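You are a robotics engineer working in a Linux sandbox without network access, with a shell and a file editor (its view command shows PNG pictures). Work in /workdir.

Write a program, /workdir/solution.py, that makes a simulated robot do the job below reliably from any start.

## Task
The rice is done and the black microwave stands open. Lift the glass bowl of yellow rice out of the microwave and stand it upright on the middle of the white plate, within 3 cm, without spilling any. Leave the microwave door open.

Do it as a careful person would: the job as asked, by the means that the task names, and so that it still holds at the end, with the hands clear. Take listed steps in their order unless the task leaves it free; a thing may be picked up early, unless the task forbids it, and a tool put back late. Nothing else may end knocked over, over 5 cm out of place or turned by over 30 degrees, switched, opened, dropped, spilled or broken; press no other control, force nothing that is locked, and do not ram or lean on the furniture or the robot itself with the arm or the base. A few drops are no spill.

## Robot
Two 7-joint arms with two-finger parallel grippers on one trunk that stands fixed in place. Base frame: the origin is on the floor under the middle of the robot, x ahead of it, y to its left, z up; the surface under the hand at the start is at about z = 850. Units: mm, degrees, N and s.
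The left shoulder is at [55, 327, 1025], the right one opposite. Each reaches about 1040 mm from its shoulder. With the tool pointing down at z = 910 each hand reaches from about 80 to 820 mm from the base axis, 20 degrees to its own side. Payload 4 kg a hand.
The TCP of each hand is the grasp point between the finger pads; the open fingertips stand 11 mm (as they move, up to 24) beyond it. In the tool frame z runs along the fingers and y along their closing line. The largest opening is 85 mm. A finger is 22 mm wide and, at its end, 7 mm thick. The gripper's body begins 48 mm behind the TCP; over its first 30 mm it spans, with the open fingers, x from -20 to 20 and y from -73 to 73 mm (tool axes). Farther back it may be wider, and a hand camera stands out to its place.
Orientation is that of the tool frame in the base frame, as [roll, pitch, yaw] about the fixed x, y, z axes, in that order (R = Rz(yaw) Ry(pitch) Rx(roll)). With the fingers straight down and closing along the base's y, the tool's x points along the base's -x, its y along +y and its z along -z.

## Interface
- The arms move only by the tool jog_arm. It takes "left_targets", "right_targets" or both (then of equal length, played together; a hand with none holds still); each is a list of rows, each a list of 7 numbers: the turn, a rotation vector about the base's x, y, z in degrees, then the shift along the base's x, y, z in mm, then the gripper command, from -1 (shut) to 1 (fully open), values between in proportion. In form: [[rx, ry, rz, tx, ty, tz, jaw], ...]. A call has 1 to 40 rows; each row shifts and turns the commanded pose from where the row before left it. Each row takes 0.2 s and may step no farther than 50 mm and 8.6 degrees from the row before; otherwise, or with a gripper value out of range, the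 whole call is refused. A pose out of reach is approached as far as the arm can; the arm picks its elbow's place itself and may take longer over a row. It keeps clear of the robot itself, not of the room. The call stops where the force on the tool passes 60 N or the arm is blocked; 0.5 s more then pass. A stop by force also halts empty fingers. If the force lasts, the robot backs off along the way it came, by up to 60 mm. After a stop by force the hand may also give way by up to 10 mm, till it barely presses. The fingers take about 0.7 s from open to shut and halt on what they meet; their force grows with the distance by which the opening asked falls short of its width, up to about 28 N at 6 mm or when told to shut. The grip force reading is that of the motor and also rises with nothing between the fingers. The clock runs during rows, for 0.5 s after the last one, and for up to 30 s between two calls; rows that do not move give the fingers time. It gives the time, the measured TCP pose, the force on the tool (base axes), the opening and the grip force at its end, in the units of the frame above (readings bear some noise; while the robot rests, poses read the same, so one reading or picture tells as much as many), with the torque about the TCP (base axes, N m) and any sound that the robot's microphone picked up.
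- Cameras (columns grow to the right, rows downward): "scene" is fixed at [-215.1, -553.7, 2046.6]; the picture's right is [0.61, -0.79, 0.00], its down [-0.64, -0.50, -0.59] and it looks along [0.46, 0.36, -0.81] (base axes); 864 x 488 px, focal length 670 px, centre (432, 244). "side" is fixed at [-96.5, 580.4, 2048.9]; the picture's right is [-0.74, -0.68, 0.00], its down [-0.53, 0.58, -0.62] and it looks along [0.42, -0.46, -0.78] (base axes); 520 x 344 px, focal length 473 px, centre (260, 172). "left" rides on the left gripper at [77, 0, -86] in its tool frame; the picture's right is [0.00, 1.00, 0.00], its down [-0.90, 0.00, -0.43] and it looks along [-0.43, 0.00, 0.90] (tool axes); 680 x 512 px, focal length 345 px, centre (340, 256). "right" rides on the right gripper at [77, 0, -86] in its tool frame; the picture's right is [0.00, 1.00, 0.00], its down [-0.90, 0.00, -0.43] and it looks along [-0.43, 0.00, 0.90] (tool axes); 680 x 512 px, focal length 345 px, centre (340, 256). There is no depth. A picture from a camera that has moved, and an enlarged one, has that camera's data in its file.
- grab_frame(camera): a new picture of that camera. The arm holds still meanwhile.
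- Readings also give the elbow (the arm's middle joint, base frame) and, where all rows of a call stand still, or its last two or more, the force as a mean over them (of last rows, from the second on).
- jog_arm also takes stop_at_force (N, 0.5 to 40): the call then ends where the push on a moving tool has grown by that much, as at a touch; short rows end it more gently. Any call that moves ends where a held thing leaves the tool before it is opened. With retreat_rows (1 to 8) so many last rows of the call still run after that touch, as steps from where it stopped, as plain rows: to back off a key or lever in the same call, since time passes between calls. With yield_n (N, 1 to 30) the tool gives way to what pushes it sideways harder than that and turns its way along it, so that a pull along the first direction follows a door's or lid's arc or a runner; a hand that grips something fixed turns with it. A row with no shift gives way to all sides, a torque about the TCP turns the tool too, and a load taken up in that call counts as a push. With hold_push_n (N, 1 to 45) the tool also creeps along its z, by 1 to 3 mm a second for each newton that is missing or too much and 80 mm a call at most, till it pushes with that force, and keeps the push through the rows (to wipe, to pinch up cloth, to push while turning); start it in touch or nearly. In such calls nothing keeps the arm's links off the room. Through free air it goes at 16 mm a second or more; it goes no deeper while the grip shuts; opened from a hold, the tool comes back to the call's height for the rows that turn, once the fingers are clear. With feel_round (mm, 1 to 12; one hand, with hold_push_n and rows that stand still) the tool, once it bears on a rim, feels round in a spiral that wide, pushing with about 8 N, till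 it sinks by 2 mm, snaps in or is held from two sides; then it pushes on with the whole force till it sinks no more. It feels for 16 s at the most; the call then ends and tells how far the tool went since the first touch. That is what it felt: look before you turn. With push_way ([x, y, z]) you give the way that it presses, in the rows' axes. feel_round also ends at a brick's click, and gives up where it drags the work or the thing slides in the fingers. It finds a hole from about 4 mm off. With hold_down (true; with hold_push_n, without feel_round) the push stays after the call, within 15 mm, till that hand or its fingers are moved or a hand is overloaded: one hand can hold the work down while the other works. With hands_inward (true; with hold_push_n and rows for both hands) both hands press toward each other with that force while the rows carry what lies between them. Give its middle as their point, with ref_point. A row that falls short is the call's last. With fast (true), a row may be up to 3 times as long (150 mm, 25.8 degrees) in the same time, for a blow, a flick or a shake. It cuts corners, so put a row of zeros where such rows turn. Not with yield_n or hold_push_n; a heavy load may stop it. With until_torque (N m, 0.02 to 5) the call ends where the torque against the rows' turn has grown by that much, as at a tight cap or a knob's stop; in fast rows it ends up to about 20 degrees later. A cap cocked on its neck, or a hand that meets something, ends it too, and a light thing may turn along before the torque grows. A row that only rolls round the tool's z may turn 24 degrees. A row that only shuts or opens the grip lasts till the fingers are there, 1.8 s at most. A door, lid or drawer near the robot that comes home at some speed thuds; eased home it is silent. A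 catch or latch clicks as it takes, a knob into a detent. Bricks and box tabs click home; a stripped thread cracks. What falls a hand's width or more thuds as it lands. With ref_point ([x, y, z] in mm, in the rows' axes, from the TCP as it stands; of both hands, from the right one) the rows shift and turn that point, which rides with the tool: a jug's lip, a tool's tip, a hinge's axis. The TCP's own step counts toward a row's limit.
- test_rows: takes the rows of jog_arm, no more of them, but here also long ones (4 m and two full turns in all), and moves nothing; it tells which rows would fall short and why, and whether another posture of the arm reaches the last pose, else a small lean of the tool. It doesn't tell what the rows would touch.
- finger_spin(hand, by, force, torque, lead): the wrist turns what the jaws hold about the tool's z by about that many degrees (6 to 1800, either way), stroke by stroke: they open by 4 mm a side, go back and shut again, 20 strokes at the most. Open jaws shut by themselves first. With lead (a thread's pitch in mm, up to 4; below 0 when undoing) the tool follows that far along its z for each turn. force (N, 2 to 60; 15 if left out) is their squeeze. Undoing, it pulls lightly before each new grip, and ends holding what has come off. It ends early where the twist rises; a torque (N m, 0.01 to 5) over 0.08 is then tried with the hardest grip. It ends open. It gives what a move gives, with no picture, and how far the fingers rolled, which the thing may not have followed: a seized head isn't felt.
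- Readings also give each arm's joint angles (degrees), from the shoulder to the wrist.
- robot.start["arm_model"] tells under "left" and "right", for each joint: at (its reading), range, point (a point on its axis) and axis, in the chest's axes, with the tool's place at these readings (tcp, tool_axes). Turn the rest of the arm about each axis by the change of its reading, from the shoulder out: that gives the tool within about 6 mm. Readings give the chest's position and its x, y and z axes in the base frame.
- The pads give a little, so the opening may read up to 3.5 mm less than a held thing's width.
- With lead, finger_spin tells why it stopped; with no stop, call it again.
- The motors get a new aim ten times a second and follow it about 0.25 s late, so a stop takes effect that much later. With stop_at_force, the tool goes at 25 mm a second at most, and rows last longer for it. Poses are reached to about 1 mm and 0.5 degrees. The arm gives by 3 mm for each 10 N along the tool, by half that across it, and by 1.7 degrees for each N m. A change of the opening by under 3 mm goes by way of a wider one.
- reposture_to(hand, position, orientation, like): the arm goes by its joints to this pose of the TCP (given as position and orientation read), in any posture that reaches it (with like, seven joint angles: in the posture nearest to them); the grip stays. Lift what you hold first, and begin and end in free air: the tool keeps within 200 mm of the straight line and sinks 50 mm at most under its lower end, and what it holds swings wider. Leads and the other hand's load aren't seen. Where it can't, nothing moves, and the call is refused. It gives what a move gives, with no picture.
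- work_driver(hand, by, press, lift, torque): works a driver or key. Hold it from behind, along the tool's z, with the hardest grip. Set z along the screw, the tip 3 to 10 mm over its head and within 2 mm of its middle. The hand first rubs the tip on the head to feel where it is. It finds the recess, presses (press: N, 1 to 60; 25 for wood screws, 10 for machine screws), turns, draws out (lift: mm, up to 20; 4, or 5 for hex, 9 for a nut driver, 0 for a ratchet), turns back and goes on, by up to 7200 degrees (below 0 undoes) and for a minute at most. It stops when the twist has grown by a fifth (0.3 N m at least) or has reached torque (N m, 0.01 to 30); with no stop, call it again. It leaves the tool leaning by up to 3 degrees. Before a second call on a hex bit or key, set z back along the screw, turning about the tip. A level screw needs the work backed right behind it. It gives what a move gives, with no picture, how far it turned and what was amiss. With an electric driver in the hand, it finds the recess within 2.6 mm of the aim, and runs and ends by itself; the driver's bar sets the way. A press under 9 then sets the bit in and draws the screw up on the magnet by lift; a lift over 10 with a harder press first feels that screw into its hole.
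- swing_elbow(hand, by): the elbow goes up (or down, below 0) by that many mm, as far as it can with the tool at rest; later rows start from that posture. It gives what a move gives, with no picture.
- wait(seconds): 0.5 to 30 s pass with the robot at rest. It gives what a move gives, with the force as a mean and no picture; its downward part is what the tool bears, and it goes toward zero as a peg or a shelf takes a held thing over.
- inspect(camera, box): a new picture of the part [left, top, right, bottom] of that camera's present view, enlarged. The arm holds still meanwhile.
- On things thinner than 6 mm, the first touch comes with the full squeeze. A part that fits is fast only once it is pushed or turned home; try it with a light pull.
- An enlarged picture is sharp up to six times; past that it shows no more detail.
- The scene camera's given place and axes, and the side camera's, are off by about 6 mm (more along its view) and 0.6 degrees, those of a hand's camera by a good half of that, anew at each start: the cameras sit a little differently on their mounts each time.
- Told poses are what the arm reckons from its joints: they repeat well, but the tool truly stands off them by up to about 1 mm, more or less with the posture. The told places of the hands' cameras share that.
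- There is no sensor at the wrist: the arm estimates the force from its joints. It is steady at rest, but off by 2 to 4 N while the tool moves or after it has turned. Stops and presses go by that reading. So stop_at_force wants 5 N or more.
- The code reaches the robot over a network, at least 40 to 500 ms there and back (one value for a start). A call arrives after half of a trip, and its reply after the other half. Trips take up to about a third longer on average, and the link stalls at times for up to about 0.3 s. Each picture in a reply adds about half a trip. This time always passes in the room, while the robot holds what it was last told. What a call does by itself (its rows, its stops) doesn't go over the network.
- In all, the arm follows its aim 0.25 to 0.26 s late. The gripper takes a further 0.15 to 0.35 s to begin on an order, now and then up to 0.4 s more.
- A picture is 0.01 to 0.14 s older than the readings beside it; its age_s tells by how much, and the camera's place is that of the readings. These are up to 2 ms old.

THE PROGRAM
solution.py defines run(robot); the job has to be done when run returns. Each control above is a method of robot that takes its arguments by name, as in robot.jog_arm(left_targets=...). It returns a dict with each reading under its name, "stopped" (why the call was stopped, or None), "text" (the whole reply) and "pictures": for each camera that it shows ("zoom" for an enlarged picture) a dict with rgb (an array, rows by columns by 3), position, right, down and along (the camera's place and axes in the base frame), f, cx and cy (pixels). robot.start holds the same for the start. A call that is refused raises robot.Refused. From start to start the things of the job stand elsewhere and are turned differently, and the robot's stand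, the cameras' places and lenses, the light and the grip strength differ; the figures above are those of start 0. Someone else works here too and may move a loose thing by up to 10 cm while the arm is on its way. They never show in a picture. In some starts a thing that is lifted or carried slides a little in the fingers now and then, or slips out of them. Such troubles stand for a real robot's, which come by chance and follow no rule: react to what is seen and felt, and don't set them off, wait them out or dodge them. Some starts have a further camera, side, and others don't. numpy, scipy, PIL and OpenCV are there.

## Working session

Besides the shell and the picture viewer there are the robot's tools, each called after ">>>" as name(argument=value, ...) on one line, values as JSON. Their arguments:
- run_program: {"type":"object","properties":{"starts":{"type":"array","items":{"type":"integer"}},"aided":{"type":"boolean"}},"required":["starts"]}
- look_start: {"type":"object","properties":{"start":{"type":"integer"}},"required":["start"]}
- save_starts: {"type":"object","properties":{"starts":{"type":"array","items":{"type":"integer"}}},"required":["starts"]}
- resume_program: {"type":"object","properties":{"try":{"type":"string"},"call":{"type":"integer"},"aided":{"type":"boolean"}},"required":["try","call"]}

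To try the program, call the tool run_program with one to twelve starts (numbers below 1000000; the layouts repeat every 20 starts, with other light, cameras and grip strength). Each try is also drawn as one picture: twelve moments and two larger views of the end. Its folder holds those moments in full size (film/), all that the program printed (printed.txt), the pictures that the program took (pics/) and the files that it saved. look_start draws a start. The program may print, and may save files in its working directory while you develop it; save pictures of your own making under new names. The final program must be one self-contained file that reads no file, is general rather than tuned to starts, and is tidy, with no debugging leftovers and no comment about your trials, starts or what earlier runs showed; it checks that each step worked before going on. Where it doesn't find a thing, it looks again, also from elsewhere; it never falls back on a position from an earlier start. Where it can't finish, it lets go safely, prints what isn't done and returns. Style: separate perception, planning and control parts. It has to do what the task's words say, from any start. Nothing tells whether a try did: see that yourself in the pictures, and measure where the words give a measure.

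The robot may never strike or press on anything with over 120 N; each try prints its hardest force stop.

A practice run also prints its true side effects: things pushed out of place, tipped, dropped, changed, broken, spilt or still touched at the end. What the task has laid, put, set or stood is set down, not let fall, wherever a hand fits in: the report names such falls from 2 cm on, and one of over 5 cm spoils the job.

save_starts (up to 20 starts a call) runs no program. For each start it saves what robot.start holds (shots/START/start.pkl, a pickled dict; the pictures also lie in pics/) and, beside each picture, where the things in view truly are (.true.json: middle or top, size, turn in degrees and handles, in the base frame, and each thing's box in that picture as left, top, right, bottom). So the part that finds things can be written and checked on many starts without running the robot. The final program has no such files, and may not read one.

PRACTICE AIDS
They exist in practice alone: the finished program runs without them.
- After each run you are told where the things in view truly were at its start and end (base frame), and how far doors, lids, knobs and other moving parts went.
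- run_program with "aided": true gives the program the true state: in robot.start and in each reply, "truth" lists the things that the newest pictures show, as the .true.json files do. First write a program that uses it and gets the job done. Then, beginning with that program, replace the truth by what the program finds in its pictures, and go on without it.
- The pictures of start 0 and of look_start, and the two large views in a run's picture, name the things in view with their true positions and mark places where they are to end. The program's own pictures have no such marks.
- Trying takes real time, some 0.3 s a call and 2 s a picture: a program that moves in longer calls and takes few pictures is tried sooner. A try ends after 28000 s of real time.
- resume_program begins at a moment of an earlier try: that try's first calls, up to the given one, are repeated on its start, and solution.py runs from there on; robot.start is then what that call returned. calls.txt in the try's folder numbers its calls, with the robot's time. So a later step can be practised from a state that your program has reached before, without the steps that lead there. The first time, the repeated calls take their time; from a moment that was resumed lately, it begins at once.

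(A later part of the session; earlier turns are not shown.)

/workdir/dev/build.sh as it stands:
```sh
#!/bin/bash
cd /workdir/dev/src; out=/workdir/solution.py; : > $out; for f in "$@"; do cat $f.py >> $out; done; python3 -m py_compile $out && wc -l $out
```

>>> run_program(starts=[64,1052])

```text
start 64: the program ran to its end; ended at 236 s after 141 calls; force stops 0; side effects: none; picture: runs/030_start64/film.png
truly, at the start (base frame, mm): side plate top [375.0, -341.0, 856.0], turned 2.0 degrees; microwave door middle [363.0, 568.0, 997.0], turned to 95.0 degrees (shut 0.0, open 100.0); side plate middle [375.0, -341.0, 860.0], turned 2.0 degrees; microwave high power button middle [545.0, 53.0, 1043.0], slid to -0.0 (shut 0.0, open 1.0); microwave 10 s button middle [545.0, 60.0, 994.0], slid to -0.0 (shut 0.0, open 1.0); microwave medium power button middle [545.0, 81.0, 1043.0], slid to -0.0 (shut 0.0, open 1.0); microwave start button middle [545.0, 60.0, 961.0], slid to -0.0 (shut 0.0, open 1.0); microwave low power button middle [545.0, 109.0, 1043.0], slid to -0.0 (shut 0.0, open 1.0); microwave stop button middle [545.0, 102.0, 961.0], slid to -0.0 (shut 0.0, open 1.0); mug middle [551.0, -437.0, 899.0], turned -90.0 degrees
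truly, at the end (base frame, mm): glass rice bowl middle [375.0, -344.0, 884.0], turned -138.0 degrees; side plate top [375.0, -341.0, 856.0], turned 2.0 degrees; side plate middle [375.0, -341.0, 860.0], turned 2.0 degrees; mug middle [551.0, -437.0, 899.0], turned -90.0 degrees; microwave high power button middle [545.0, 53.0, 1043.0], slid to -0.0 (shut 0.0, open 1.0); microwave 10 s button middle [545.0, 60.0, 994.0], slid to -0.0 (shut 0.0, open 1.0); microwave start button middle [545.0, 60.0, 961.0], slid to -0.0 (shut 0.0, open 1.0); microwave medium power button middle [545.0, 81.0, 1043.0], slid to -0.0 (shut 0.0, open 1.0); microwave 1 min button middle [545.0, 102.0, 994.0], slid to -0.0 (shut 0.0, open 1.0); microwave stop button middle [545.0, 102.0, 961.0], slid to -0.0 (shut 0.0, open 1.0); microwave low power button middle [545.0, 109.0, 1043.0], slid to -0.0 (shut 0.0, open 1.0); counter mat middle [725.0, -295.0, 851.0], its own corners [[525.0, 6.0, 851.0], [527.0, -589.0, 851.0], [929.0, -592.0, 851.0], [927.0, 4.0, 851.0]], 100% lying open
truly, parts that move: microwave door turns from 0 (shut) to 100 (open) degrees: 95 at the start, 95 to 95 on the way, 95 at the end; microwave high power button slides from 0 (shut) to 1 (open) mm: -0 at the start, -0 to -0 on the way, -0 at the end; microwave 10 s button slides from 0 (shut) to 1 (open) mm: -0 at the start, -0 to -0 on the way, -0 at the end; microwave medium power button slides from 0 (shut) to 1 (open) mm: -0 at the start, -0 to -0 on the way, -0 at the end; microwave start button slides from 0 (shut) to 1 (open) mm: -0 at the start, -0 to -0 on the way, -0 at the end; microwave low power button slides from 0 (shut) to 1 (open) mm: -0 at the start, -0 to -0 on the way, -0 at the end; microwave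 stop button slides from 0 (shut) to 1 (open) mm: -0 at the start, -0 to -0 on the way, -0 at the end; turntable carrier turns from 0 (shut) to 90 (open) degrees: -0 at the start, -0.6 to -0 on the way, -0.6 at the end
ready 50.3 {'left': array([ 53.8,  -3.1,  -4.2, 113.1,  37. ,  69.8,  83.2]), 'right': array([ -21.1,  -15.1,   -0.8,  113. ,   -0.2,   77.9, -129.7])}
flipped right True [ -17.8  -15.1    1.8  130.  -169.7  -65.1   -0.4] [ 210.9 -436.1  993.1]
flipped left True [ 5.460e+01 -1.530e+01 -1.000e-01  1.301e+02 -1.701e+02 -6.490e+01
  4.000e-01] [201.3 212.2 993. ]
ready again 149.8 {'left': array([ 49.8,  -3. ,  -7.8, 113. ,  36.7,  69.5,  83.3]), 'right': array([ -19.7,  -15.2,    0.2,  113.2,    0. ,   77.7, -130.2])}
Done: the bowl stands on the plate, 1 mm from its middle.

start 1052: the program ran to its end; ended at 280 s after 129 calls; force stops 0; side effects: none; picture: runs/030_start1052/film.png
truly, at the start (base frame, mm): glass rice bowl middle [689.0, 193.0, 937.0], turned -90.0 degrees; side plate top [410.0, -298.0, 856.0], turned 54.0 degrees; side plate middle [410.0, -298.0, 860.0], turned 54.0 degrees; microwave door middle [313.0, 418.0, 997.0], turned to 95.0 degrees (shut 0.0, open 100.0); counter mat middle [676.0, -444.0, 851.0], its own corners [[475.0, -143.0, 851.0], [477.0, -739.0, 851.0], [879.0, -742.0, 851.0], [877.0, -146.0, 851.0]], 100% lying open; mug middle [501.0, -587.0, 899.0], turned -90.0 degrees; glass turntable middle [689.0, 193.0, 910.0], turned -90.0 degrees; turntable carrier middle [689.0, 193.0, 899.0], turned to -0.0 degrees (shut 0.0, open 90.0); microwave middle [681.0, 144.0, 990.0], turned -90.0 degrees
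truly, at the end (base frame, mm): glass rice bowl middle [411.0, -300.0, 884.0], turned -133.0 degrees; side plate top [410.0, -298.0, 856.0], turned 54.0 degrees; side plate middle [410.0, -298.0, 860.0], turned 54.0 degrees; microwave 10 s button middle [495.0, -89.0, 994.0], slid to -0.0 (shut 0.0, open 1.0); microwave start button middle [495.0, -89.0, 961.0], slid to -0.0 (shut 0.0, open 1.0); microwave high power button middle [495.0, -96.0, 1043.0], slid to -0.0 (shut 0.0, open 1.0); microwave medium power button middle [495.0, -68.0, 1043.0], slid to -0.0 (shut 0.0, open 1.0); microwave 1 min button middle [495.0, -47.0, 994.0], slid to -0.0 (shut 0.0, open 1.0); microwave stop button middle [495.0, -47.0, 961.0], slid to -0.0 (shut 0.0, open 1.0); microwave low power button middle [495.0, -40.0, 1043.0], slid to -0.0 (shut 0.0, open 1.0); mug middle [501.0, -587.0, 899.0], turned -90.0 degrees; counter mat middle [676.0, -444.0, 851.0], its own corners [[475.0, -143.0, 851.0], [477.0, -739.0, 851.0], [879.0, -742.0, 851.0], [877.0, -146.0, 851.0]], 100% lying open
truly, parts that move: microwave door turns from 0 (shut) to 100 (open) degrees: 95 at the start, 95 to 95 on the way, 95 at the end; turntable carrier turns from 0 (shut) to 90 (open) degrees: -0 at the start, -0.1 to 0.6 on the way, -0.1 at the end; microwave medium power button slides from 0 (shut) to 1 (open) mm: -0 at the start, -0 to -0 on the way, -0 at the end; microwave high power button slides from 0 (shut) to 1 (open) mm: -0 at the start, -0 to -0 on the way, -0 at the end; microwave 10 s button slides from 0 (shut) to 1 (open) mm: -0 at the start, -0 to -0 on the way, -0 at the end; microwave start button slides from 0 (shut) to 1 (open) mm: -0 at the start, -0 to -0 on the way, -0 at the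 end; microwave low power button slides from 0 (shut) to 1 (open) mm: -0 at the start, -0 to -0 on the way, -0 at the end; microwave 1 min button slides from 0 (shut) to 1 (open) mm: -0 at the start, -0 to -0 on the way, -0 at the end
ready 39.4 {'left': array([ 52.1,  -3. ,  -5.7, 112.9,  36.8,  69.8,  83.2]), 'right': array([-2.130e+01, -1.500e+01, -1.100e+00,  1.130e+02, -1.000e-01,
        7.800e+01, -1.295e+02])}
flipped right True [ -16.3  -14.9    2.4  129.9 -169.3  -65.4   -1.5] [ 210.9 -435.4  993.2]
flipped left True [ 5.520e+01 -1.520e+01  1.000e-01  1.301e+02 -1.700e+02 -6.500e+01
  0.000e+00] [200.8 211.9 993.1]
ready again 160.8 {'left': array([ 51.3,  -3. ,  -6.5, 112.9,  36.8,  69.9,  83. ]), 'right': array([ -21.1,  -15.1,   -0.8,  113. ,   -0.2,   78. , -129.4])}
Done: the bowl stands on the plate, 1 mm from its middle.
```

```bash
cd /workdir; dev/build.sh a_head b_see c_plan c_plan2 d_control e_job; cp solution.py dev/final_031.py; rm -rf dev/src_run031; cp -r dev/src dev/src_run031; awk 'length>104' solution.py; python3 -m pyflakes solution.py 2>&1 | head; grep -n "open(\|truth\|print(" solution.py
```

```text
1215 /workdir/solution.py
python3.13: No module named pyflakes
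1210:        print(f"Done: the bowl stands on the plate, {job.run():.0f} mm from its middle.")
1212:        print(f"Not done: the bowl does not stand on the middle of the plate ({trouble}).")
```

>>> run_program(starts=[70,71,72,73,74,75,76,77,78,79])

```text
start 70: the program ran to its end; ended at 127 s after 78 calls; force stops 0; side effects: none; picture: runs/031_start70/film.png
truly, at the start (base frame, mm): glass rice bowl middle [789.0, 293.0, 937.0], turned -90.0 degrees; side plate top [543.0, -299.0, 857.0], turned -79.0 degrees; microwave door middle [413.0, 518.0, 997.0], turned to 95.0 degrees (shut 0.0, open 100.0); microwave high power button middle [595.0, 3.0, 1043.0], slid to -0.0 (shut 0.0, open 1.0); microwave medium power button middle [595.0, 31.0, 1043.0], slid to -0.0 (shut 0.0, open 1.0); microwave 10 s button middle [595.0, 10.0, 994.0], slid to -0.0 (shut 0.0, open 1.0); microwave low power button middle [595.0, 59.0, 1043.0], slid to -0.0 (shut 0.0, open 1.0); microwave start button middle [595.0, 10.0, 961.0], slid to -0.0 (shut 0.0, open 1.0); side plate middle [543.0, -299.0, 861.0], turned -79.0 degrees; microwave 1 min button middle [595.0, 52.0, 994.0], slid to -0.0 (shut 0.0, open 1.0); microwave stop button middle [595.0, 52.0, 961.0], slid to -0.0 (shut 0.0, open 1.0)
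truly, at the end (base frame, mm): glass rice bowl middle [542.0, -302.0, 885.0], turned -135.0 degrees; side plate top [544.0, -301.0, 857.0], turned -80.0 degrees; side plate middle [544.0, -301.0, 861.0], turned -80.0 degrees; mug middle [600.0, -488.0, 899.0], turned -90.0 degrees; microwave high power button middle [595.0, 3.0, 1043.0], slid to -0.0 (shut 0.0, open 1.0); microwave 10 s button middle [595.0, 10.0, 994.0], slid to -0.0 (shut 0.0, open 1.0); microwave start button middle [595.0, 10.0, 961.0], slid to -0.0 (shut 0.0, open 1.0); microwave medium power button middle [595.0, 31.0, 1043.0], slid to -0.0 (shut 0.0, open 1.0); microwave 1 min button middle [595.0, 52.0, 994.0], slid to -0.0 (shut 0.0, open 1.0); microwave stop button middle [595.0, 52.0, 961.0], slid to -0.0 (shut 0.0, open 1.0); microwave low power button middle [595.0, 59.0, 1043.0], slid to -0.0 (shut 0.0, open 1.0); counter mat middle [775.0, -345.0, 851.0], its own corners [[575.0, -44.0, 851.0], [577.0, -639.0, 851.0], [979.0, -642.0, 851.0], [977.0, -46.0, 851.0]], 100% lying open
truly, parts that move: microwave door turns from 0 (shut) to 100 (open) degrees: 95 at the start, 95 to 95 on the way, 95 at the end; microwave high power button slides from 0 (shut) to 1 (open) mm: -0 at the start, -0 to -0 on the way, -0 at the end; microwave medium power button slides from 0 (shut) to 1 (open) mm: -0 at the start, -0 to -0 on the way, -0 at the end; microwave 10 s button slides from 0 (shut) to 1 (open) mm: -0 at the start, -0 to -0 on the way, -0 at the end; microwave low power button slides from 0 (shut) to 1 (open) mm: -0 at the start, -0 to -0 on the way, -0 at the end; microwave start button slides from 0 (shut) to 1 (open) mm: -0 at the start, -0 to -0 on the way, -0 at the end; microwave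 1 min button slides from 0 (shut) to 1 (open) mm: -0 at the start, -0 to -0 on the way, -0 at the end; microwave stop button slides from 0 (shut) to 1 (open) mm: -0 at the start, -0 to -0 on the way, -0 at the end
Done: the bowl stands on the plate, 3 mm from its middle.

start 71: the program ran to its end; ended at 154 s after 78 calls; force stops 0; side effects: none; picture: runs/031_start71/film.png
truly, at the start (base frame, mm): glass rice bowl middle [889.0, 193.0, 937.0], turned -90.0 degrees; side plate top [614.0, -354.0, 856.0], turned 7.0 degrees; microwave door middle [513.0, 418.0, 997.0], turned to 95.0 degrees (shut 0.0, open 100.0); microwave high power button middle [695.0, -97.0, 1043.0], slid to -0.0 (shut 0.0, open 1.0); microwave medium power button middle [695.0, -69.0, 1043.0], slid to -0.0 (shut 0.0, open 1.0); microwave low power button middle [695.0, -41.0, 1043.0], slid to -0.0 (shut 0.0, open 1.0); microwave 10 s button middle [695.0, -90.0, 994.0], slid to -0.0 (shut 0.0, open 1.0); microwave 1 min button middle [695.0, -48.0, 994.0], slid to -0.0 (shut 0.0, open 1.0); microwave start button middle [695.0, -90.0, 961.0], slid to -0.0 (shut 0.0, open 1.0)
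truly, at the end (base frame, mm): glass rice bowl middle [614.0, -356.0, 884.0], turned -130.0 degrees; side plate top [614.0, -354.0, 856.0], turned 7.0 degrees; side plate middle [614.0, -354.0, 860.0], turned 7.0 degrees; microwave 10 s button middle [695.0, -90.0, 994.0], slid to -0.0 (shut 0.0, open 1.0); microwave high power button middle [695.0, -97.0, 1043.0], slid to -0.0 (shut 0.0, open 1.0); microwave start button middle [695.0, -90.0, 961.0], slid to -0.0 (shut 0.0, open 1.0); mug middle [701.0, -587.0, 899.0], turned -90.0 degrees; microwave medium power button middle [695.0, -69.0, 1043.0], slid to -0.0 (shut 0.0, open 1.0); microwave 1 min button middle [695.0, -48.0, 994.0], slid to -0.0 (shut 0.0, open 1.0); microwave stop button middle [695.0, -48.0, 961.0], slid to -0.0 (shut 0.0, open 1.0); microwave low power button middle [695.0, -41.0, 1043.0], slid to -0.0 (shut 0.0, open 1.0); counter mat middle [876.0, -444.0, 851.0], its own corners [[675.0, -143.0, 851.0], [677.0, -739.0, 851.0], [1079.0, -742.0, 851.0], [1077.0, -146.0, 851.0]], 100% lying open; torn sachet corner middle [438.0, -135.0, 639.0], turned -86.0 degrees
truly, parts that move: microwave door turns from 0 (shut) to 100 (open) degrees: 95 at the start, 95 to 95 on the way, 95 at the end; microwave high power button slides from 0 (shut) to 1 (open) mm: -0 at the start, -0 to -0 on the way, -0 at the end; microwave medium power button slides from 0 (shut) to 1 (open) mm: -0 at the start, -0 to -0 on the way, -0 at the end; microwave low power button slides from 0 (shut) to 1 (open) mm: -0 at the start, -0 to -0 on the way, -0 at the end; microwave 10 s button slides from 0 (shut) to 1 (open) mm: -0 at the start, -0 to -0 on the way, -0 at the end; microwave 1 min button slides from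 0 (shut) to 1 (open) mm: -0 at the start, -0 to -0 on the way, -0 at the end; microwave start button slides from 0 (shut) to 1 (open) mm: -0 at the start, -0 to -0 on the way, -0 at the end; microwave stop button slides from 0 (shut) to 1 (open) mm: -0 at the start, -0 to -0 on the way, -0 at the end
Done: the bowl stands on the plate, 2 mm from its middle.

start 72: the program ran to its end; ended at 168 s after 101 calls; force stops 0; side effects: none; picture: runs/031_start72/film.png
truly, at the start (base frame, mm): glass rice bowl middle [689.0, 193.0, 937.0], turned -90.0 degrees; side plate top [410.0, -298.0, 856.0], turned 54.0 degrees; side plate middle [410.0, -298.0, 860.0], turned 54.0 degrees; microwave door middle [313.0, 418.0, 997.0], turned to 95.0 degrees (shut 0.0, open 100.0); microwave 10 s button middle [495.0, -90.0, 994.0], slid to -0.0 (shut 0.0, open 1.0); counter mat middle [676.0, -444.0, 851.0], its own corners [[475.0, -143.0, 851.0], [477.0, -739.0, 851.0], [879.0, -742.0, 851.0], [877.0, -146.0, 851.0]], 100% lying open; microwave high power button middle [495.0, -97.0, 1043.0], slid to -0.0 (shut 0.0, open 1.0); microwave start button middle [495.0, -90.0, 961.0], slid to -0.0 (shut 0.0, open 1.0); mug middle [501.0, -587.0, 899.0], turned -90.0 degrees; microwave medium power button middle [495.0, -69.0, 1043.0], slid to -0.0 (shut 0.0, open 1.0); microwave 1 min button middle [495.0, -48.0, 994.0], slid to -0.0 (shut 0.0, open 1.0); microwave stop button middle [495.0, -48.0, 961.0], slid to -0.0 (shut 0.0, open 1.0); microwave low power button middle [495.0, -41.0, 1043.0], slid to -0.0 (shut 0.0, open 1.0); glass turntable middle [689.0, 193.0, 910.0], turned -90.0 degrees; turntable carrier middle [689.0, 193.0, 899.0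], turned to -0.0 degrees (shut 0.0, open 90.0); microwave middle [681.0, 144.0, 990.0], turned -90.0 degrees
truly, at the end (base frame, mm): glass rice bowl middle [411.0, -297.0, 884.0], turned -102.0 degrees; side plate top [410.0, -298.0, 856.0], turned 54.0 degrees; side plate middle [410.0, -298.0, 860.0], turned 54.0 degrees; microwave 10 s button middle [495.0, -89.0, 994.0], slid to -0.0 (shut 0.0, open 1.0); microwave high power button middle [495.0, -96.0, 1043.0], slid to -0.0 (shut 0.0, open 1.0); microwave start button middle [495.0, -89.0, 961.0], slid to -0.0 (shut 0.0, open 1.0); microwave medium power button middle [495.0, -68.0, 1043.0], slid to -0.0 (shut 0.0, open 1.0); microwave 1 min button middle [495.0, -47.0, 994.0], slid to -0.0 (shut 0.0, open 1.0); microwave stop button middle [495.0, -47.0, 961.0], slid to -0.0 (shut 0.0, open 1.0); microwave low power button middle [495.0, -40.0, 1043.0], slid to -0.0 (shut 0.0, open 1.0); mug middle [501.0, -587.0, 899.0], turned -90.0 degrees; torn sachet corner middle [238.0, -135.0, 639.0], turned -86.0 degrees; counter mat middle [676.0, -444.0, 851.0], its own corners [[475.0, -143.0, 851.0], [477.0, -739.0, 851.0], [879.0, -742.0, 851.0], [877.0, -146.0, 851.0]], 100% lying open
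truly, parts that move: microwave door turns from 0 (shut) to 100 (open) degrees: 95 at the start, 95 to 95 on the way, 95 at the end; microwave 10 s button slides from 0 (shut) to 1 (open) mm: -0 at the start, -0 to -0 on the way, -0 at the end; microwave high power button slides from 0 (shut) to 1 (open) mm: -0 at the start, -0 to -0 on the way, -0 at the end; microwave start button slides from 0 (shut) to 1 (open) mm: -0 at the start, -0 to -0 on the way, -0 at the end; microwave medium power button slides from 0 (shut) to 1 (open) mm: -0 at the start, -0 to -0 on the way, -0 at the end; microwave 1 min button slides from 0 (shut) to 1 (open) mm: -0 at the start, -0 to -0 on the way, -0 at the end; microwave stop button slides from 0 (shut) to 1 (open) mm: -0 at the start, -0 to -0 on the way, -0 at the end; microwave low power button slides from 0 (shut) to 1 (open) mm: -0 at the start, -0 to -0 on the way, -0 at the end
Done: the bowl stands on the plate, 1 mm from its middle.

start 73: the program ran to its end; ended at 104 s after 70 calls; force stops 0; side effects: none; picture: runs/031_start73/film.png
truly, at the start (base frame, mm): glass rice bowl middle [889.0, 193.0, 937.0], turned -90.0 degrees; side plate top [668.0, -304.0, 857.0], turned 115.0 degrees; microwave door middle [513.0, 418.0, 997.0], turned to 95.0 degrees (shut 0.0, open 100.0); microwave low power button middle [695.0, -41.0, 1043.0], slid to -0.0 (shut 0.0, open 1.0); microwave high power button middle [695.0, -97.0, 1043.0], slid to -0.0 (shut 0.0, open 1.0); microwave medium power button middle [695.0, -69.0, 1043.0], slid to -0.0 (shut 0.0, open 1.0); microwave 1 min button middle [695.0, -48.0, 994.0], slid to -0.0 (shut 0.0, open 1.0); microwave 10 s button middle [695.0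, -90.0, 994.0], slid to -0.0 (shut 0.0, open 1.0); microwave stop button middle [695.0, -48.0, 961.0], slid to -0.0 (shut 0.0, open 1.0)
truly, at the end (base frame, mm): glass rice bowl middle [667.0, -307.0, 885.0], turned -131.0 degrees; side plate top [669.0, -305.0, 857.0], turned 115.0 degrees; side plate middle [669.0, -305.0, 861.0], turned 115.0 degrees; microwave 10 s button middle [695.0, -90.0, 994.0], slid to -0.0 (shut 0.0, open 1.0); microwave high power button middle [695.0, -97.0, 1043.0], slid to -0.0 (shut 0.0, open 1.0); microwave start button middle [695.0, -90.0, 961.0], slid to -0.0 (shut 0.0, open 1.0); microwave medium power button middle [695.0, -69.0, 1043.0], slid to -0.0 (shut 0.0, open 1.0); microwave 1 min button middle [695.0, -48.0, 994.0], slid to -0.0 (shut 0.0, open 1.0); microwave stop button middle [695.0, -48.0, 961.0], slid to -0.0 (shut 0.0, open 1.0); microwave low power button middle [695.0, -41.0, 1043.0], slid to -0.0 (shut 0.0, open 1.0); mug middle [698.0, -589.0, 899.0], turned -90.0 degrees; counter mat middle [875.0, -445.0, 851.0], its own corners [[675.0, -144.0, 851.0], [677.0, -739.0, 851.0], [1079.0, -742.0, 851.0], [1077.0, -146.0, 851.0]], 100% lying open
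truly, parts that move: microwave door turns from 0 (shut) to 100 (open) degrees: 95 at the start, 95 to 95 on the way, 95 at the end; microwave low power button slides from 0 (shut) to 1 (open) mm: -0 at the start, -0 to -0 on the way, -0 at the end; microwave high power button slides from 0 (shut) to 1 (open) mm: -0 at the start, -0 to -0 on the way, -0 at the end; microwave medium power button slides from 0 (shut) to 1 (open) mm: -0 at the start, -0 to -0 on the way, -0 at the end; microwave 1 min button slides from 0 (shut) to 1 (open) mm: -0 at the start, -0 to -0 on the way, -0 at the end; microwave 10 s button slides from 0 (shut) to 1 (open) mm: -0 at the start, -0 to -0 on the way, -0 at the end; microwave stop button slides from 0 (shut) to 1 (open) mm: -0 at the start, -0 to -0 on the way, -0 at the end; microwave start button slides from 0 (shut) to 1 (open) mm: -0 at the start, -0 to -0 on the way, -0 at the end
Done: the bowl stands on the plate, 3 mm from its middle.

start 74: the program ran to its end; ended at 123 s after 71 calls; force stops 0; side effects: none; picture: runs/031_start74/film.png
truly, at the start (base frame, mm): glass rice bowl middle [789.0, 193.0, 937.0], turned -90.0 degrees; side plate top [492.0, -297.0, 856.0], turned 95.0 degrees; microwave high power button middle [595.0, -97.0, 1043.0], slid to -0.0 (shut 0.0, open 1.0); microwave medium power button middle [595.0, -69.0, 1043.0], slid to -0.0 (shut 0.0, open 1.0); microwave low power button middle [595.0, -41.0, 1043.0], slid to -0.0 (shut 0.0, open 1.0); microwave 10 s button middle [595.0, -90.0, 994.0], slid to -0.0 (shut 0.0, open 1.0); microwave 1 min button middle [595.0, -48.0, 994.0], slid to -0.0 (shut 0.0, open 1.0); microwave start button middle [595.0, -90.0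, 961.0], slid to -0.0 (shut 0.0, open 1.0); microwave stop button middle [595.0, -48.0, 961.0], slid to -0.0 (shut 0.0, open 1.0); side plate middle [492.0, -297.0, 860.0], turned 95.0 degrees; microwave door middle [413.0, 418.0, 997.0], turned to 95.0 degrees (shut 0.0, open 100.0)
truly, at the end (base frame, mm): glass rice bowl middle [492.0, -296.0, 884.0], turned -121.0 degrees; side plate top [492.0, -297.0, 856.0], turned 95.0 degrees; side plate middle [492.0, -297.0, 860.0], turned 95.0 degrees; microwave 10 s button middle [595.0, -90.0, 994.0], slid to -0.0 (shut 0.0, open 1.0); microwave start button middle [595.0, -90.0, 961.0], slid to -0.0 (shut 0.0, open 1.0); microwave high power button middle [595.0, -97.0, 1043.0], slid to -0.0 (shut 0.0, open 1.0); microwave medium power button middle [595.0, -69.0, 1043.0], slid to -0.0 (shut 0.0, open 1.0); microwave 1 min button middle [595.0, -48.0, 994.0], slid to -0.0 (shut 0.0, open 1.0); microwave stop button middle [595.0, -48.0, 961.0], slid to -0.0 (shut 0.0, open 1.0); microwave low power button middle [595.0, -41.0, 1043.0], slid to -0.0 (shut 0.0, open 1.0); mug middle [601.0, -587.0, 899.0], turned -90.0 degrees; torn sachet corner middle [338.0, -135.0, 639.0], turned -86.0 degrees; counter mat middle [775.0, -445.0, 851.0], its own corners [[575.0, -144.0, 851.0], [577.0, -739.0, 851.0], [979.0, -742.0, 851.0], [977.0, -146.0, 851.0]], 100% lying open
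truly, parts that move: microwave high power button slides from 0 (shut) to 1 (open) mm: -0 at the start, -0 to -0 on the way, -0 at the end; microwave medium power button slides from 0 (shut) to 1 (open) mm: -0 at the start, -0 to -0 on the way, -0 at the end; microwave low power button slides from 0 (shut) to 1 (open) mm: -0 at the start, -0 to -0 on the way, -0 at the end; microwave 10 s button slides from 0 (shut) to 1 (open) mm: -0 at the start, -0 to -0 on the way, -0 at the end; microwave 1 min button slides from 0 (shut) to 1 (open) mm: -0 at the start, -0 to -0 on the way, -0 at the end; microwave start button slides from 0 (shut) to 1 (open) mm: -0 at the start, -0 to -0 on the way, -0 at the end; microwave stop button slides from 0 (shut) to 1 (open) mm: -0 at the start, -0 to -0 on the way, -0 at the end; microwave door turns from 0 (shut) to 100 (open) degrees: 95 at the start, 95 to 95 on the way, 95 at the end
Done: the bowl stands on the plate, 1 mm from its middle.

start 75: the program ran to its end; ended at 118 s after 74 calls; force stops 0; side effects: none; picture: runs/031_start75/film.png
truly, at the start (base frame, mm): glass rice bowl middle [789.0, 193.0, 937.0], turned -90.0 degrees; side plate top [561.0, -372.0, 857.0], turned -92.0 degrees; microwave high power button middle [595.0, -97.0, 1043.0], slid to -0.0 (shut 0.0, open 1.0); microwave medium power button middle [595.0, -69.0, 1043.0], slid to -0.0 (shut 0.0, open 1.0); microwave low power button middle [595.0, -41.0, 1043.0], slid to -0.0 (shut 0.0, open 1.0); microwave 10 s button middle [595.0, -90.0, 994.0], slid to -0.0 (shut 0.0, open 1.0); microwave 1 min button middle [595.0, -48.0, 994.0], slid to -0.0 (shut 0.0, open 1.0); microwave start button middle [595.0, -90.0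, 961.0], slid to -0.0 (shut 0.0, open 1.0); microwave stop button middle [595.0, -48.0, 961.0], slid to -0.0 (shut 0.0, open 1.0); microwave door middle [413.0, 418.0, 997.0], turned to 95.0 degrees (shut 0.0, open 100.0); side plate middle [561.0, -372.0, 861.0], turned -92.0 degrees
truly, at the end (base frame, mm): glass rice bowl middle [561.0, -373.0, 885.0], turned -130.0 degrees; side plate top [561.0, -372.0, 857.0], turned -92.0 degrees; side plate middle [561.0, -372.0, 861.0], turned -92.0 degrees; microwave high power button middle [595.0, -97.0, 1043.0], slid to -0.0 (shut 0.0, open 1.0); microwave 10 s button middle [595.0, -90.0, 994.0], slid to -0.0 (shut 0.0, open 1.0); microwave start button middle [595.0, -90.0, 961.0], slid to -0.0 (shut 0.0, open 1.0); mug middle [599.0, -588.0, 899.0], turned -90.0 degrees; microwave medium power button middle [595.0, -69.0, 1043.0], slid to -0.0 (shut 0.0, open 1.0); microwave 1 min button middle [595.0, -48.0, 994.0], slid to -0.0 (shut 0.0, open 1.0); microwave stop button middle [595.0, -48.0, 961.0], slid to -0.0 (shut 0.0, open 1.0); microwave low power button middle [595.0, -41.0, 1043.0], slid to -0.0 (shut 0.0, open 1.0); counter mat middle [775.0, -445.0, 851.0], its own corners [[575.0, -144.0, 851.0], [577.0, -739.0, 851.0], [979.0, -742.0, 851.0], [977.0, -146.0, 851.0]], 100% lying open
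truly, parts that move: microwave high power button slides from 0 (shut) to 1 (open) mm: -0 at the start, -0 to -0 on the way, -0 at the end; microwave medium power button slides from 0 (shut) to 1 (open) mm: -0 at the start, -0 to -0 on the way, -0 at the end; microwave low power button slides from 0 (shut) to 1 (open) mm: -0 at the start, -0 to -0 on the way, -0 at the end; microwave 10 s button slides from 0 (shut) to 1 (open) mm: -0 at the start, -0 to -0 on the way, -0 at the end; microwave 1 min button slides from 0 (shut) to 1 (open) mm: -0 at the start, -0 to -0 on the way, -0 at the end; microwave start button slides from 0 (shut) to 1 (open) mm: -0 at the start, -0 to -0 on the way, -0 at the end; microwave stop button slides from 0 (shut) to 1 (open) mm: -0 at the start, -0 to -0 on the way, -0 at the end; microwave door turns from 0 (shut) to 100 (open) degrees: 95 at the start, 95 to 95 on the way, 95 at the end
Done: the bowl stands on the plate, 2 mm from its middle.

start 76: the program ran to its end; ended at 127 s after 78 calls; force stops 0; side effects: none; picture: runs/031_start76/film.png
truly, at the start (base frame, mm): glass rice bowl middle [839.0, 243.0, 937.0], turned -90.0 degrees; side plate top [497.0, -337.0, 856.0], turned 79.0 degrees; microwave door middle [463.0, 468.0, 997.0], turned to 95.0 degrees (shut 0.0, open 100.0); microwave high power button middle [645.0, -47.0, 1043.0], slid to -0.0 (shut 0.0, open 1.0); microwave medium power button middle [645.0, -19.0, 1043.0], slid to -0.0 (shut 0.0, open 1.0); microwave low power button middle [645.0, 9.0, 1043.0], slid to -0.0 (shut 0.0, open 1.0); microwave 10 s button middle [645.0, -40.0, 994.0], slid to -0.0 (shut 0.0, open 1.0); side plate middle [497.0, -337.0, 860.0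], turned 79.0 degrees; microwave 1 min button middle [645.0, 2.0, 994.0], slid to -0.0 (shut 0.0, open 1.0); microwave start button middle [645.0, -40.0, 961.0], slid to -0.0 (shut 0.0, open 1.0); microwave stop button middle [645.0, 2.0, 961.0], slid to -0.0 (shut 0.0, open 1.0)
truly, at the end (base frame, mm): glass rice bowl middle [497.0, -340.0, 884.0], turned -133.0 degrees; side plate top [497.0, -337.0, 856.0], turned 79.0 degrees; side plate middle [497.0, -337.0, 860.0], turned 79.0 degrees; mug middle [651.0, -537.0, 899.0], turned -90.0 degrees; microwave 10 s button middle [645.0, -40.0, 994.0], slid to -0.0 (shut 0.0, open 1.0); microwave start button middle [645.0, -40.0, 961.0], slid to -0.0 (shut 0.0, open 1.0); microwave 1 min button middle [645.0, 2.0, 994.0], slid to -0.0 (shut 0.0, open 1.0); microwave stop button middle [645.0, 2.0, 961.0], slid to -0.0 (shut 0.0, open 1.0); torn sachet corner middle [388.0, -85.0, 639.0], turned -86.0 degrees; counter mat middle [825.0, -395.0, 851.0], its own corners [[625.0, -94.0, 851.0], [627.0, -689.0, 851.0], [1029.0, -692.0, 851.0], [1027.0, -96.0, 851.0]], 100% lying open
truly, parts that move: microwave door turns from 0 (shut) to 100 (open) degrees: 95 at the start, 95 to 95 on the way, 95 at the end; microwave high power button slides from 0 (shut) to 1 (open) mm: -0 at the start, -0 to -0 on the way, -0 at the end; microwave medium power button slides from 0 (shut) to 1 (open) mm: -0 at the start, -0 to -0 on the way, -0 at the end; microwave low power button slides from 0 (shut) to 1 (open) mm: -0 at the start, -0 to -0 on the way, -0 at the end; microwave 10 s button slides from 0 (shut) to 1 (open) mm: -0 at the start, -0 to -0 on the way, -0 at the end; microwave 1 min button slides from 0 (shut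) to 1 (open) mm: -0 at the start, -0 to -0 on the way, -0 at the end; microwave start button slides from 0 (shut) to 1 (open) mm: -0 at the start, -0 to -0 on the way, -0 at the end; microwave stop button slides from 0 (shut) to 1 (open) mm: -0 at the start, -0 to -0 on the way, -0 at the end
Done: the bowl stands on the plate, 2 mm from its middle.

start 77: the program ran to its end; ended at 161 s after 82 calls; force stops 0; side effects: none; picture: runs/031_start77/film.png
truly, at the start (base frame, mm): glass rice bowl middle [789.0, 293.0, 937.0], turned -90.0 degrees; side plate top [420.0, -363.0, 856.0], turned -100.0 degrees; microwave door middle [413.0, 518.0, 997.0], turned to 95.0 degrees (shut 0.0, open 100.0); microwave high power button middle [595.0, 3.0, 1043.0], slid to -0.0 (shut 0.0, open 1.0); microwave medium power button middle [595.0, 31.0, 1043.0], slid to -0.0 (shut 0.0, open 1.0); microwave 10 s button middle [595.0, 10.0, 994.0], slid to -0.0 (shut 0.0, open 1.0); microwave low power button middle [595.0, 59.0, 1043.0], slid to -0.0 (shut 0.0, open 1.0); microwave start button middle [595.0, 10.0, 961.0], slid to -0.0 (shut 0.0, open 1.0); microwave 1 min button middle [595.0, 52.0, 994.0], slid to -0.0 (shut 0.0, open 1.0); microwave stop button middle [595.0, 52.0, 961.0], slid to -0.0 (shut 0.0, open 1.0); side plate middle [420.0, -363.0, 860.0], turned -100.0 degrees
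truly, at the end (base frame, mm): glass rice bowl middle [419.0, -364.0, 884.0], turned -147.0 degrees; side plate top [420.0, -363.0, 856.0], turned -100.0 degrees; side plate middle [420.0, -363.0, 860.0], turned -100.0 degrees; mug middle [601.0, -487.0, 899.0], turned -90.0 degrees; microwave high power button middle [595.0, 3.0, 1043.0], slid to -0.0 (shut 0.0, open 1.0); microwave 10 s button middle [595.0, 10.0, 994.0], slid to -0.0 (shut 0.0, open 1.0); microwave start button middle [595.0, 10.0, 961.0], slid to -0.0 (shut 0.0, open 1.0); microwave medium power button middle [595.0, 31.0, 1043.0], slid to -0.0 (shut 0.0, open 1.0); microwave 1 min button middle [595.0, 52.0, 994.0], slid to -0.0 (shut 0.0, open 1.0); microwave stop button middle [595.0, 52.0, 961.0], slid to -0.0 (shut 0.0, open 1.0); microwave low power button middle [595.0, 59.0, 1043.0], slid to -0.0 (shut 0.0, open 1.0)
truly, parts that move: microwave door turns from 0 (shut) to 100 (open) degrees: 95 at the start, 95 to 95 on the way, 95 at the end; microwave high power button slides from 0 (shut) to 1 (open) mm: -0 at the start, -0 to -0 on the way, -0 at the end; microwave medium power button slides from 0 (shut) to 1 (open) mm: -0 at the start, -0 to -0 on the way, -0 at the end; microwave 10 s button slides from 0 (shut) to 1 (open) mm: -0 at the start, -0 to -0 on the way, -0 at the end; microwave low power button slides from 0 (shut) to 1 (open) mm: -0 at the start, -0 to -0 on the way, -0 at the end; microwave start button slides from 0 (shut) to 1 (open) mm: -0 at the start, -0 to -0 on the way, -0 at the end; microwave 1 min button slides from 0 (shut) to 1 (open) mm: -0 at the start, -0 to -0 on the way, -0 at the end; microwave stop button slides from 0 (shut) to 1 (open) mm: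 -0 at the start, -0 to -0 on the way, -0 at the end
Done: the bowl stands on the plate, 1 mm from its middle.

start 78: the program ran to its end; ended at 111 s after 71 calls; force stops 0; side effects: none; picture: runs/031_start78/film.png
truly, at the start (base frame, mm): glass rice bowl middle [789.0, 243.0, 937.0], turned -90.0 degrees; side plate top [565.0, -254.0, 857.0], turned 109.0 degrees; microwave low power button middle [595.0, 9.0, 1043.0], slid to -0.0 (shut 0.0, open 1.0); microwave high power button middle [595.0, -47.0, 1043.0], slid to -0.0 (shut 0.0, open 1.0); microwave medium power button middle [595.0, -19.0, 1043.0], slid to -0.0 (shut 0.0, open 1.0); microwave 1 min button middle [595.0, 2.0, 994.0], slid to -0.0 (shut 0.0, open 1.0); microwave stop button middle [595.0, 2.0, 961.0], slid to -0.0 (shut 0.0, open 1.0); microwave 10 s button middle [595.0, -40.0, 994.0], slid to -0.0 (shut 0.0, open 1.0); microwave start button middle [595.0, -40.0, 961.0], slid to -0.0 (shut 0.0, open 1.0); microwave door middle [413.0, 468.0, 997.0], turned to 95.0 degrees (shut 0.0, open 100.0); side plate middle [565.0, -254.0, 861.0], turned 109.0 degrees
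truly, at the end (base frame, mm): glass rice bowl middle [570.0, -254.0, 885.0], turned -133.0 degrees; side plate top [565.0, -254.0, 857.0], turned 109.0 degrees; microwave 10 s button middle [595.0, -40.0, 994.0], slid to -0.0 (shut 0.0, open 1.0); microwave high power button middle [595.0, -47.0, 1043.0], slid to -0.0 (shut 0.0, open 1.0); microwave start button middle [595.0, -40.0, 961.0], slid to -0.0 (shut 0.0, open 1.0); side plate middle [565.0, -254.0, 861.0], turned 109.0 degrees; microwave medium power button middle [595.0, -19.0, 1043.0], slid to -0.0 (shut 0.0, open 1.0); microwave 1 min button middle [595.0, 2.0, 994.0], slid to -0.0 (shut 0.0, open 1.0); microwave stop button middle [595.0, 2.0, 961.0], slid to -0.0 (shut 0.0, open 1.0); microwave low power button middle [595.0, 9.0, 1043.0], slid to -0.0 (shut 0.0, open 1.0); mug middle [600.0, -538.0, 899.0], turned -90.0 degrees; counter mat middle [775.0, -395.0, 851.0], its own corners [[575.0, -94.0, 851.0], [577.0, -689.0, 851.0], [979.0, -692.0, 851.0], [977.0, -96.0, 851.0]], 100% lying open
truly, parts that move: microwave low power button slides from 0 (shut) to 1 (open) mm: -0 at the start, -0 to -0 on the way, -0 at the end; microwave high power button slides from 0 (shut) to 1 (open) mm: -0 at the start, -0 to -0 on the way, -0 at the end; microwave medium power button slides from 0 (shut) to 1 (open) mm: -0 at the start, -0 to -0 on the way, -0 at the end; microwave 1 min button slides from 0 (shut) to 1 (open) mm: -0 at the start, -0 to -0 on the way, -0 at the end; microwave stop button slides from 0 (shut) to 1 (open) mm: -0 at the start, -0 to -0 on the way, -0 at the end; microwave 10 s button slides from 0 (shut) to 1 (open) mm: -0 at the start, -0 to -0 on the way, -0 at the end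; microwave start button slides from 0 (shut) to 1 (open) mm: -0 at the start, -0 to -0 on the way, -0 at the end; microwave door turns from 0 (shut) to 100 (open) degrees: 95 at the start, 95 to 95 on the way, 95 at the end
Done: the bowl stands on the plate, 5 mm from its middle.

start 79: the program ran to its end; ended at 108 s after 77 calls; force stops 0; side effects: none; picture: runs/031_start79/film.png
truly, at the start (base frame, mm): glass rice bowl middle [689.0, 293.0, 937.0], turned -90.0 degrees; side plate top [318.0, -284.0, 856.0], turned 15.0 degrees; mug middle [501.0, -487.0, 899.0], turned -90.0 degrees; microwave door middle [313.0, 518.0, 997.0], turned to 95.0 degrees (shut 0.0, open 100.0); counter mat middle [676.0, -344.0, 851.0], its own corners [[475.0, -43.0, 851.0], [477.0, -639.0, 851.0], [879.0, -642.0, 851.0], [877.0, -46.0, 851.0]], 100% lying open; side plate middle [318.0, -284.0, 860.0], turned 15.0 degrees; microwave low power button middle [495.0, 59.0, 1043.0], slid to -0.0 (shut 0.0, open 1.0); microwave 1 min button middle [495.0, 52.0, 994.0], slid to -0.0 (shut 0.0, open 1.0); microwave stop button middle [495.0, 52.0, 961.0], slid to -0.0 (shut 0.0, open 1.0); glass turntable middle [689.0, 293.0, 910.0], turned -90.0 degrees; turntable carrier middle [689.0, 293.0, 899.0], turned to -0.0 degrees (shut 0.0, open 90.0); microwave medium power button middle [495.0, 31.0, 1043.0], slid to -0.0 (shut 0.0, open 1.0); microwave high power button middle [495.0, 3.0, 1043.0], slid to -0.0 (shut 0.0, open 1.0); microwave 10 s button middle [495.0, 10.0, 994.0], slid to -0.0 (shut 0.0, open 1.0); microwave start button middle [495.0, 10.0, 961.0], slid to -0.0 (shut 0.0, open 1.0); microwave middle [681.0, 244.0, 990.0], turned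 -90.0 degrees
truly, at the end (base frame, mm): glass rice bowl middle [320.0, -287.0, 884.0], turned -139.0 degrees; side plate top [318.0, -284.0, 856.0], turned 15.0 degrees; side plate middle [318.0, -284.0, 860.0], turned 15.0 degrees; microwave high power button middle [495.0, 4.0, 1043.0], slid to -0.0 (shut 0.0, open 1.0); microwave 10 s button middle [495.0, 11.0, 994.0], slid to -0.0 (shut 0.0, open 1.0); microwave start button middle [495.0, 11.0, 961.0], slid to -0.0 (shut 0.0, open 1.0); mug middle [501.0, -487.0, 899.0], turned -90.0 degrees; microwave medium power button middle [495.0, 32.0, 1043.0], slid to -0.0 (shut 0.0, open 1.0); microwave 1 min button middle [495.0, 53.0, 994.0], slid to -0.0 (shut 0.0, open 1.0); microwave stop button middle [495.0, 53.0, 961.0], slid to -0.0 (shut 0.0, open 1.0); microwave low power button middle [495.0, 60.0, 1043.0], slid to -0.0 (shut 0.0, open 1.0)
truly, parts that move: microwave door turns from 0 (shut) to 100 (open) degrees: 95 at the start, 95 to 95 on the way, 95 at the end; microwave low power button slides from 0 (shut) to 1 (open) mm: -0 at the start, -0 to -0 on the way, -0 at the end; microwave 1 min button slides from 0 (shut) to 1 (open) mm: -0 at the start, -0 to -0 on the way, -0 at the end; microwave stop button slides from 0 (shut) to 1 (open) mm: -0 at the start, -0 to -0 on the way, -0 at the end; turntable carrier turns from 0 (shut) to 90 (open) degrees: -0 at the start, -0.5 to 0.3 on the way, -0.3 at the end; microwave medium power button slides from 0 (shut) to 1 (open) mm: -0 at the start, -0 to -0 on the way, -0 at the end; microwave high power button slides from 0 (shut) to 1 (open) mm: -0 at the start, -0 to -0 on the way, -0 at the end; microwave 10 s button slides from 0 (shut)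 to 1 (open) mm: -0 at the start, -0 to -0 on the way, -0 at the end
Done: the bowl stands on the plate, 3 mm from its middle.
```

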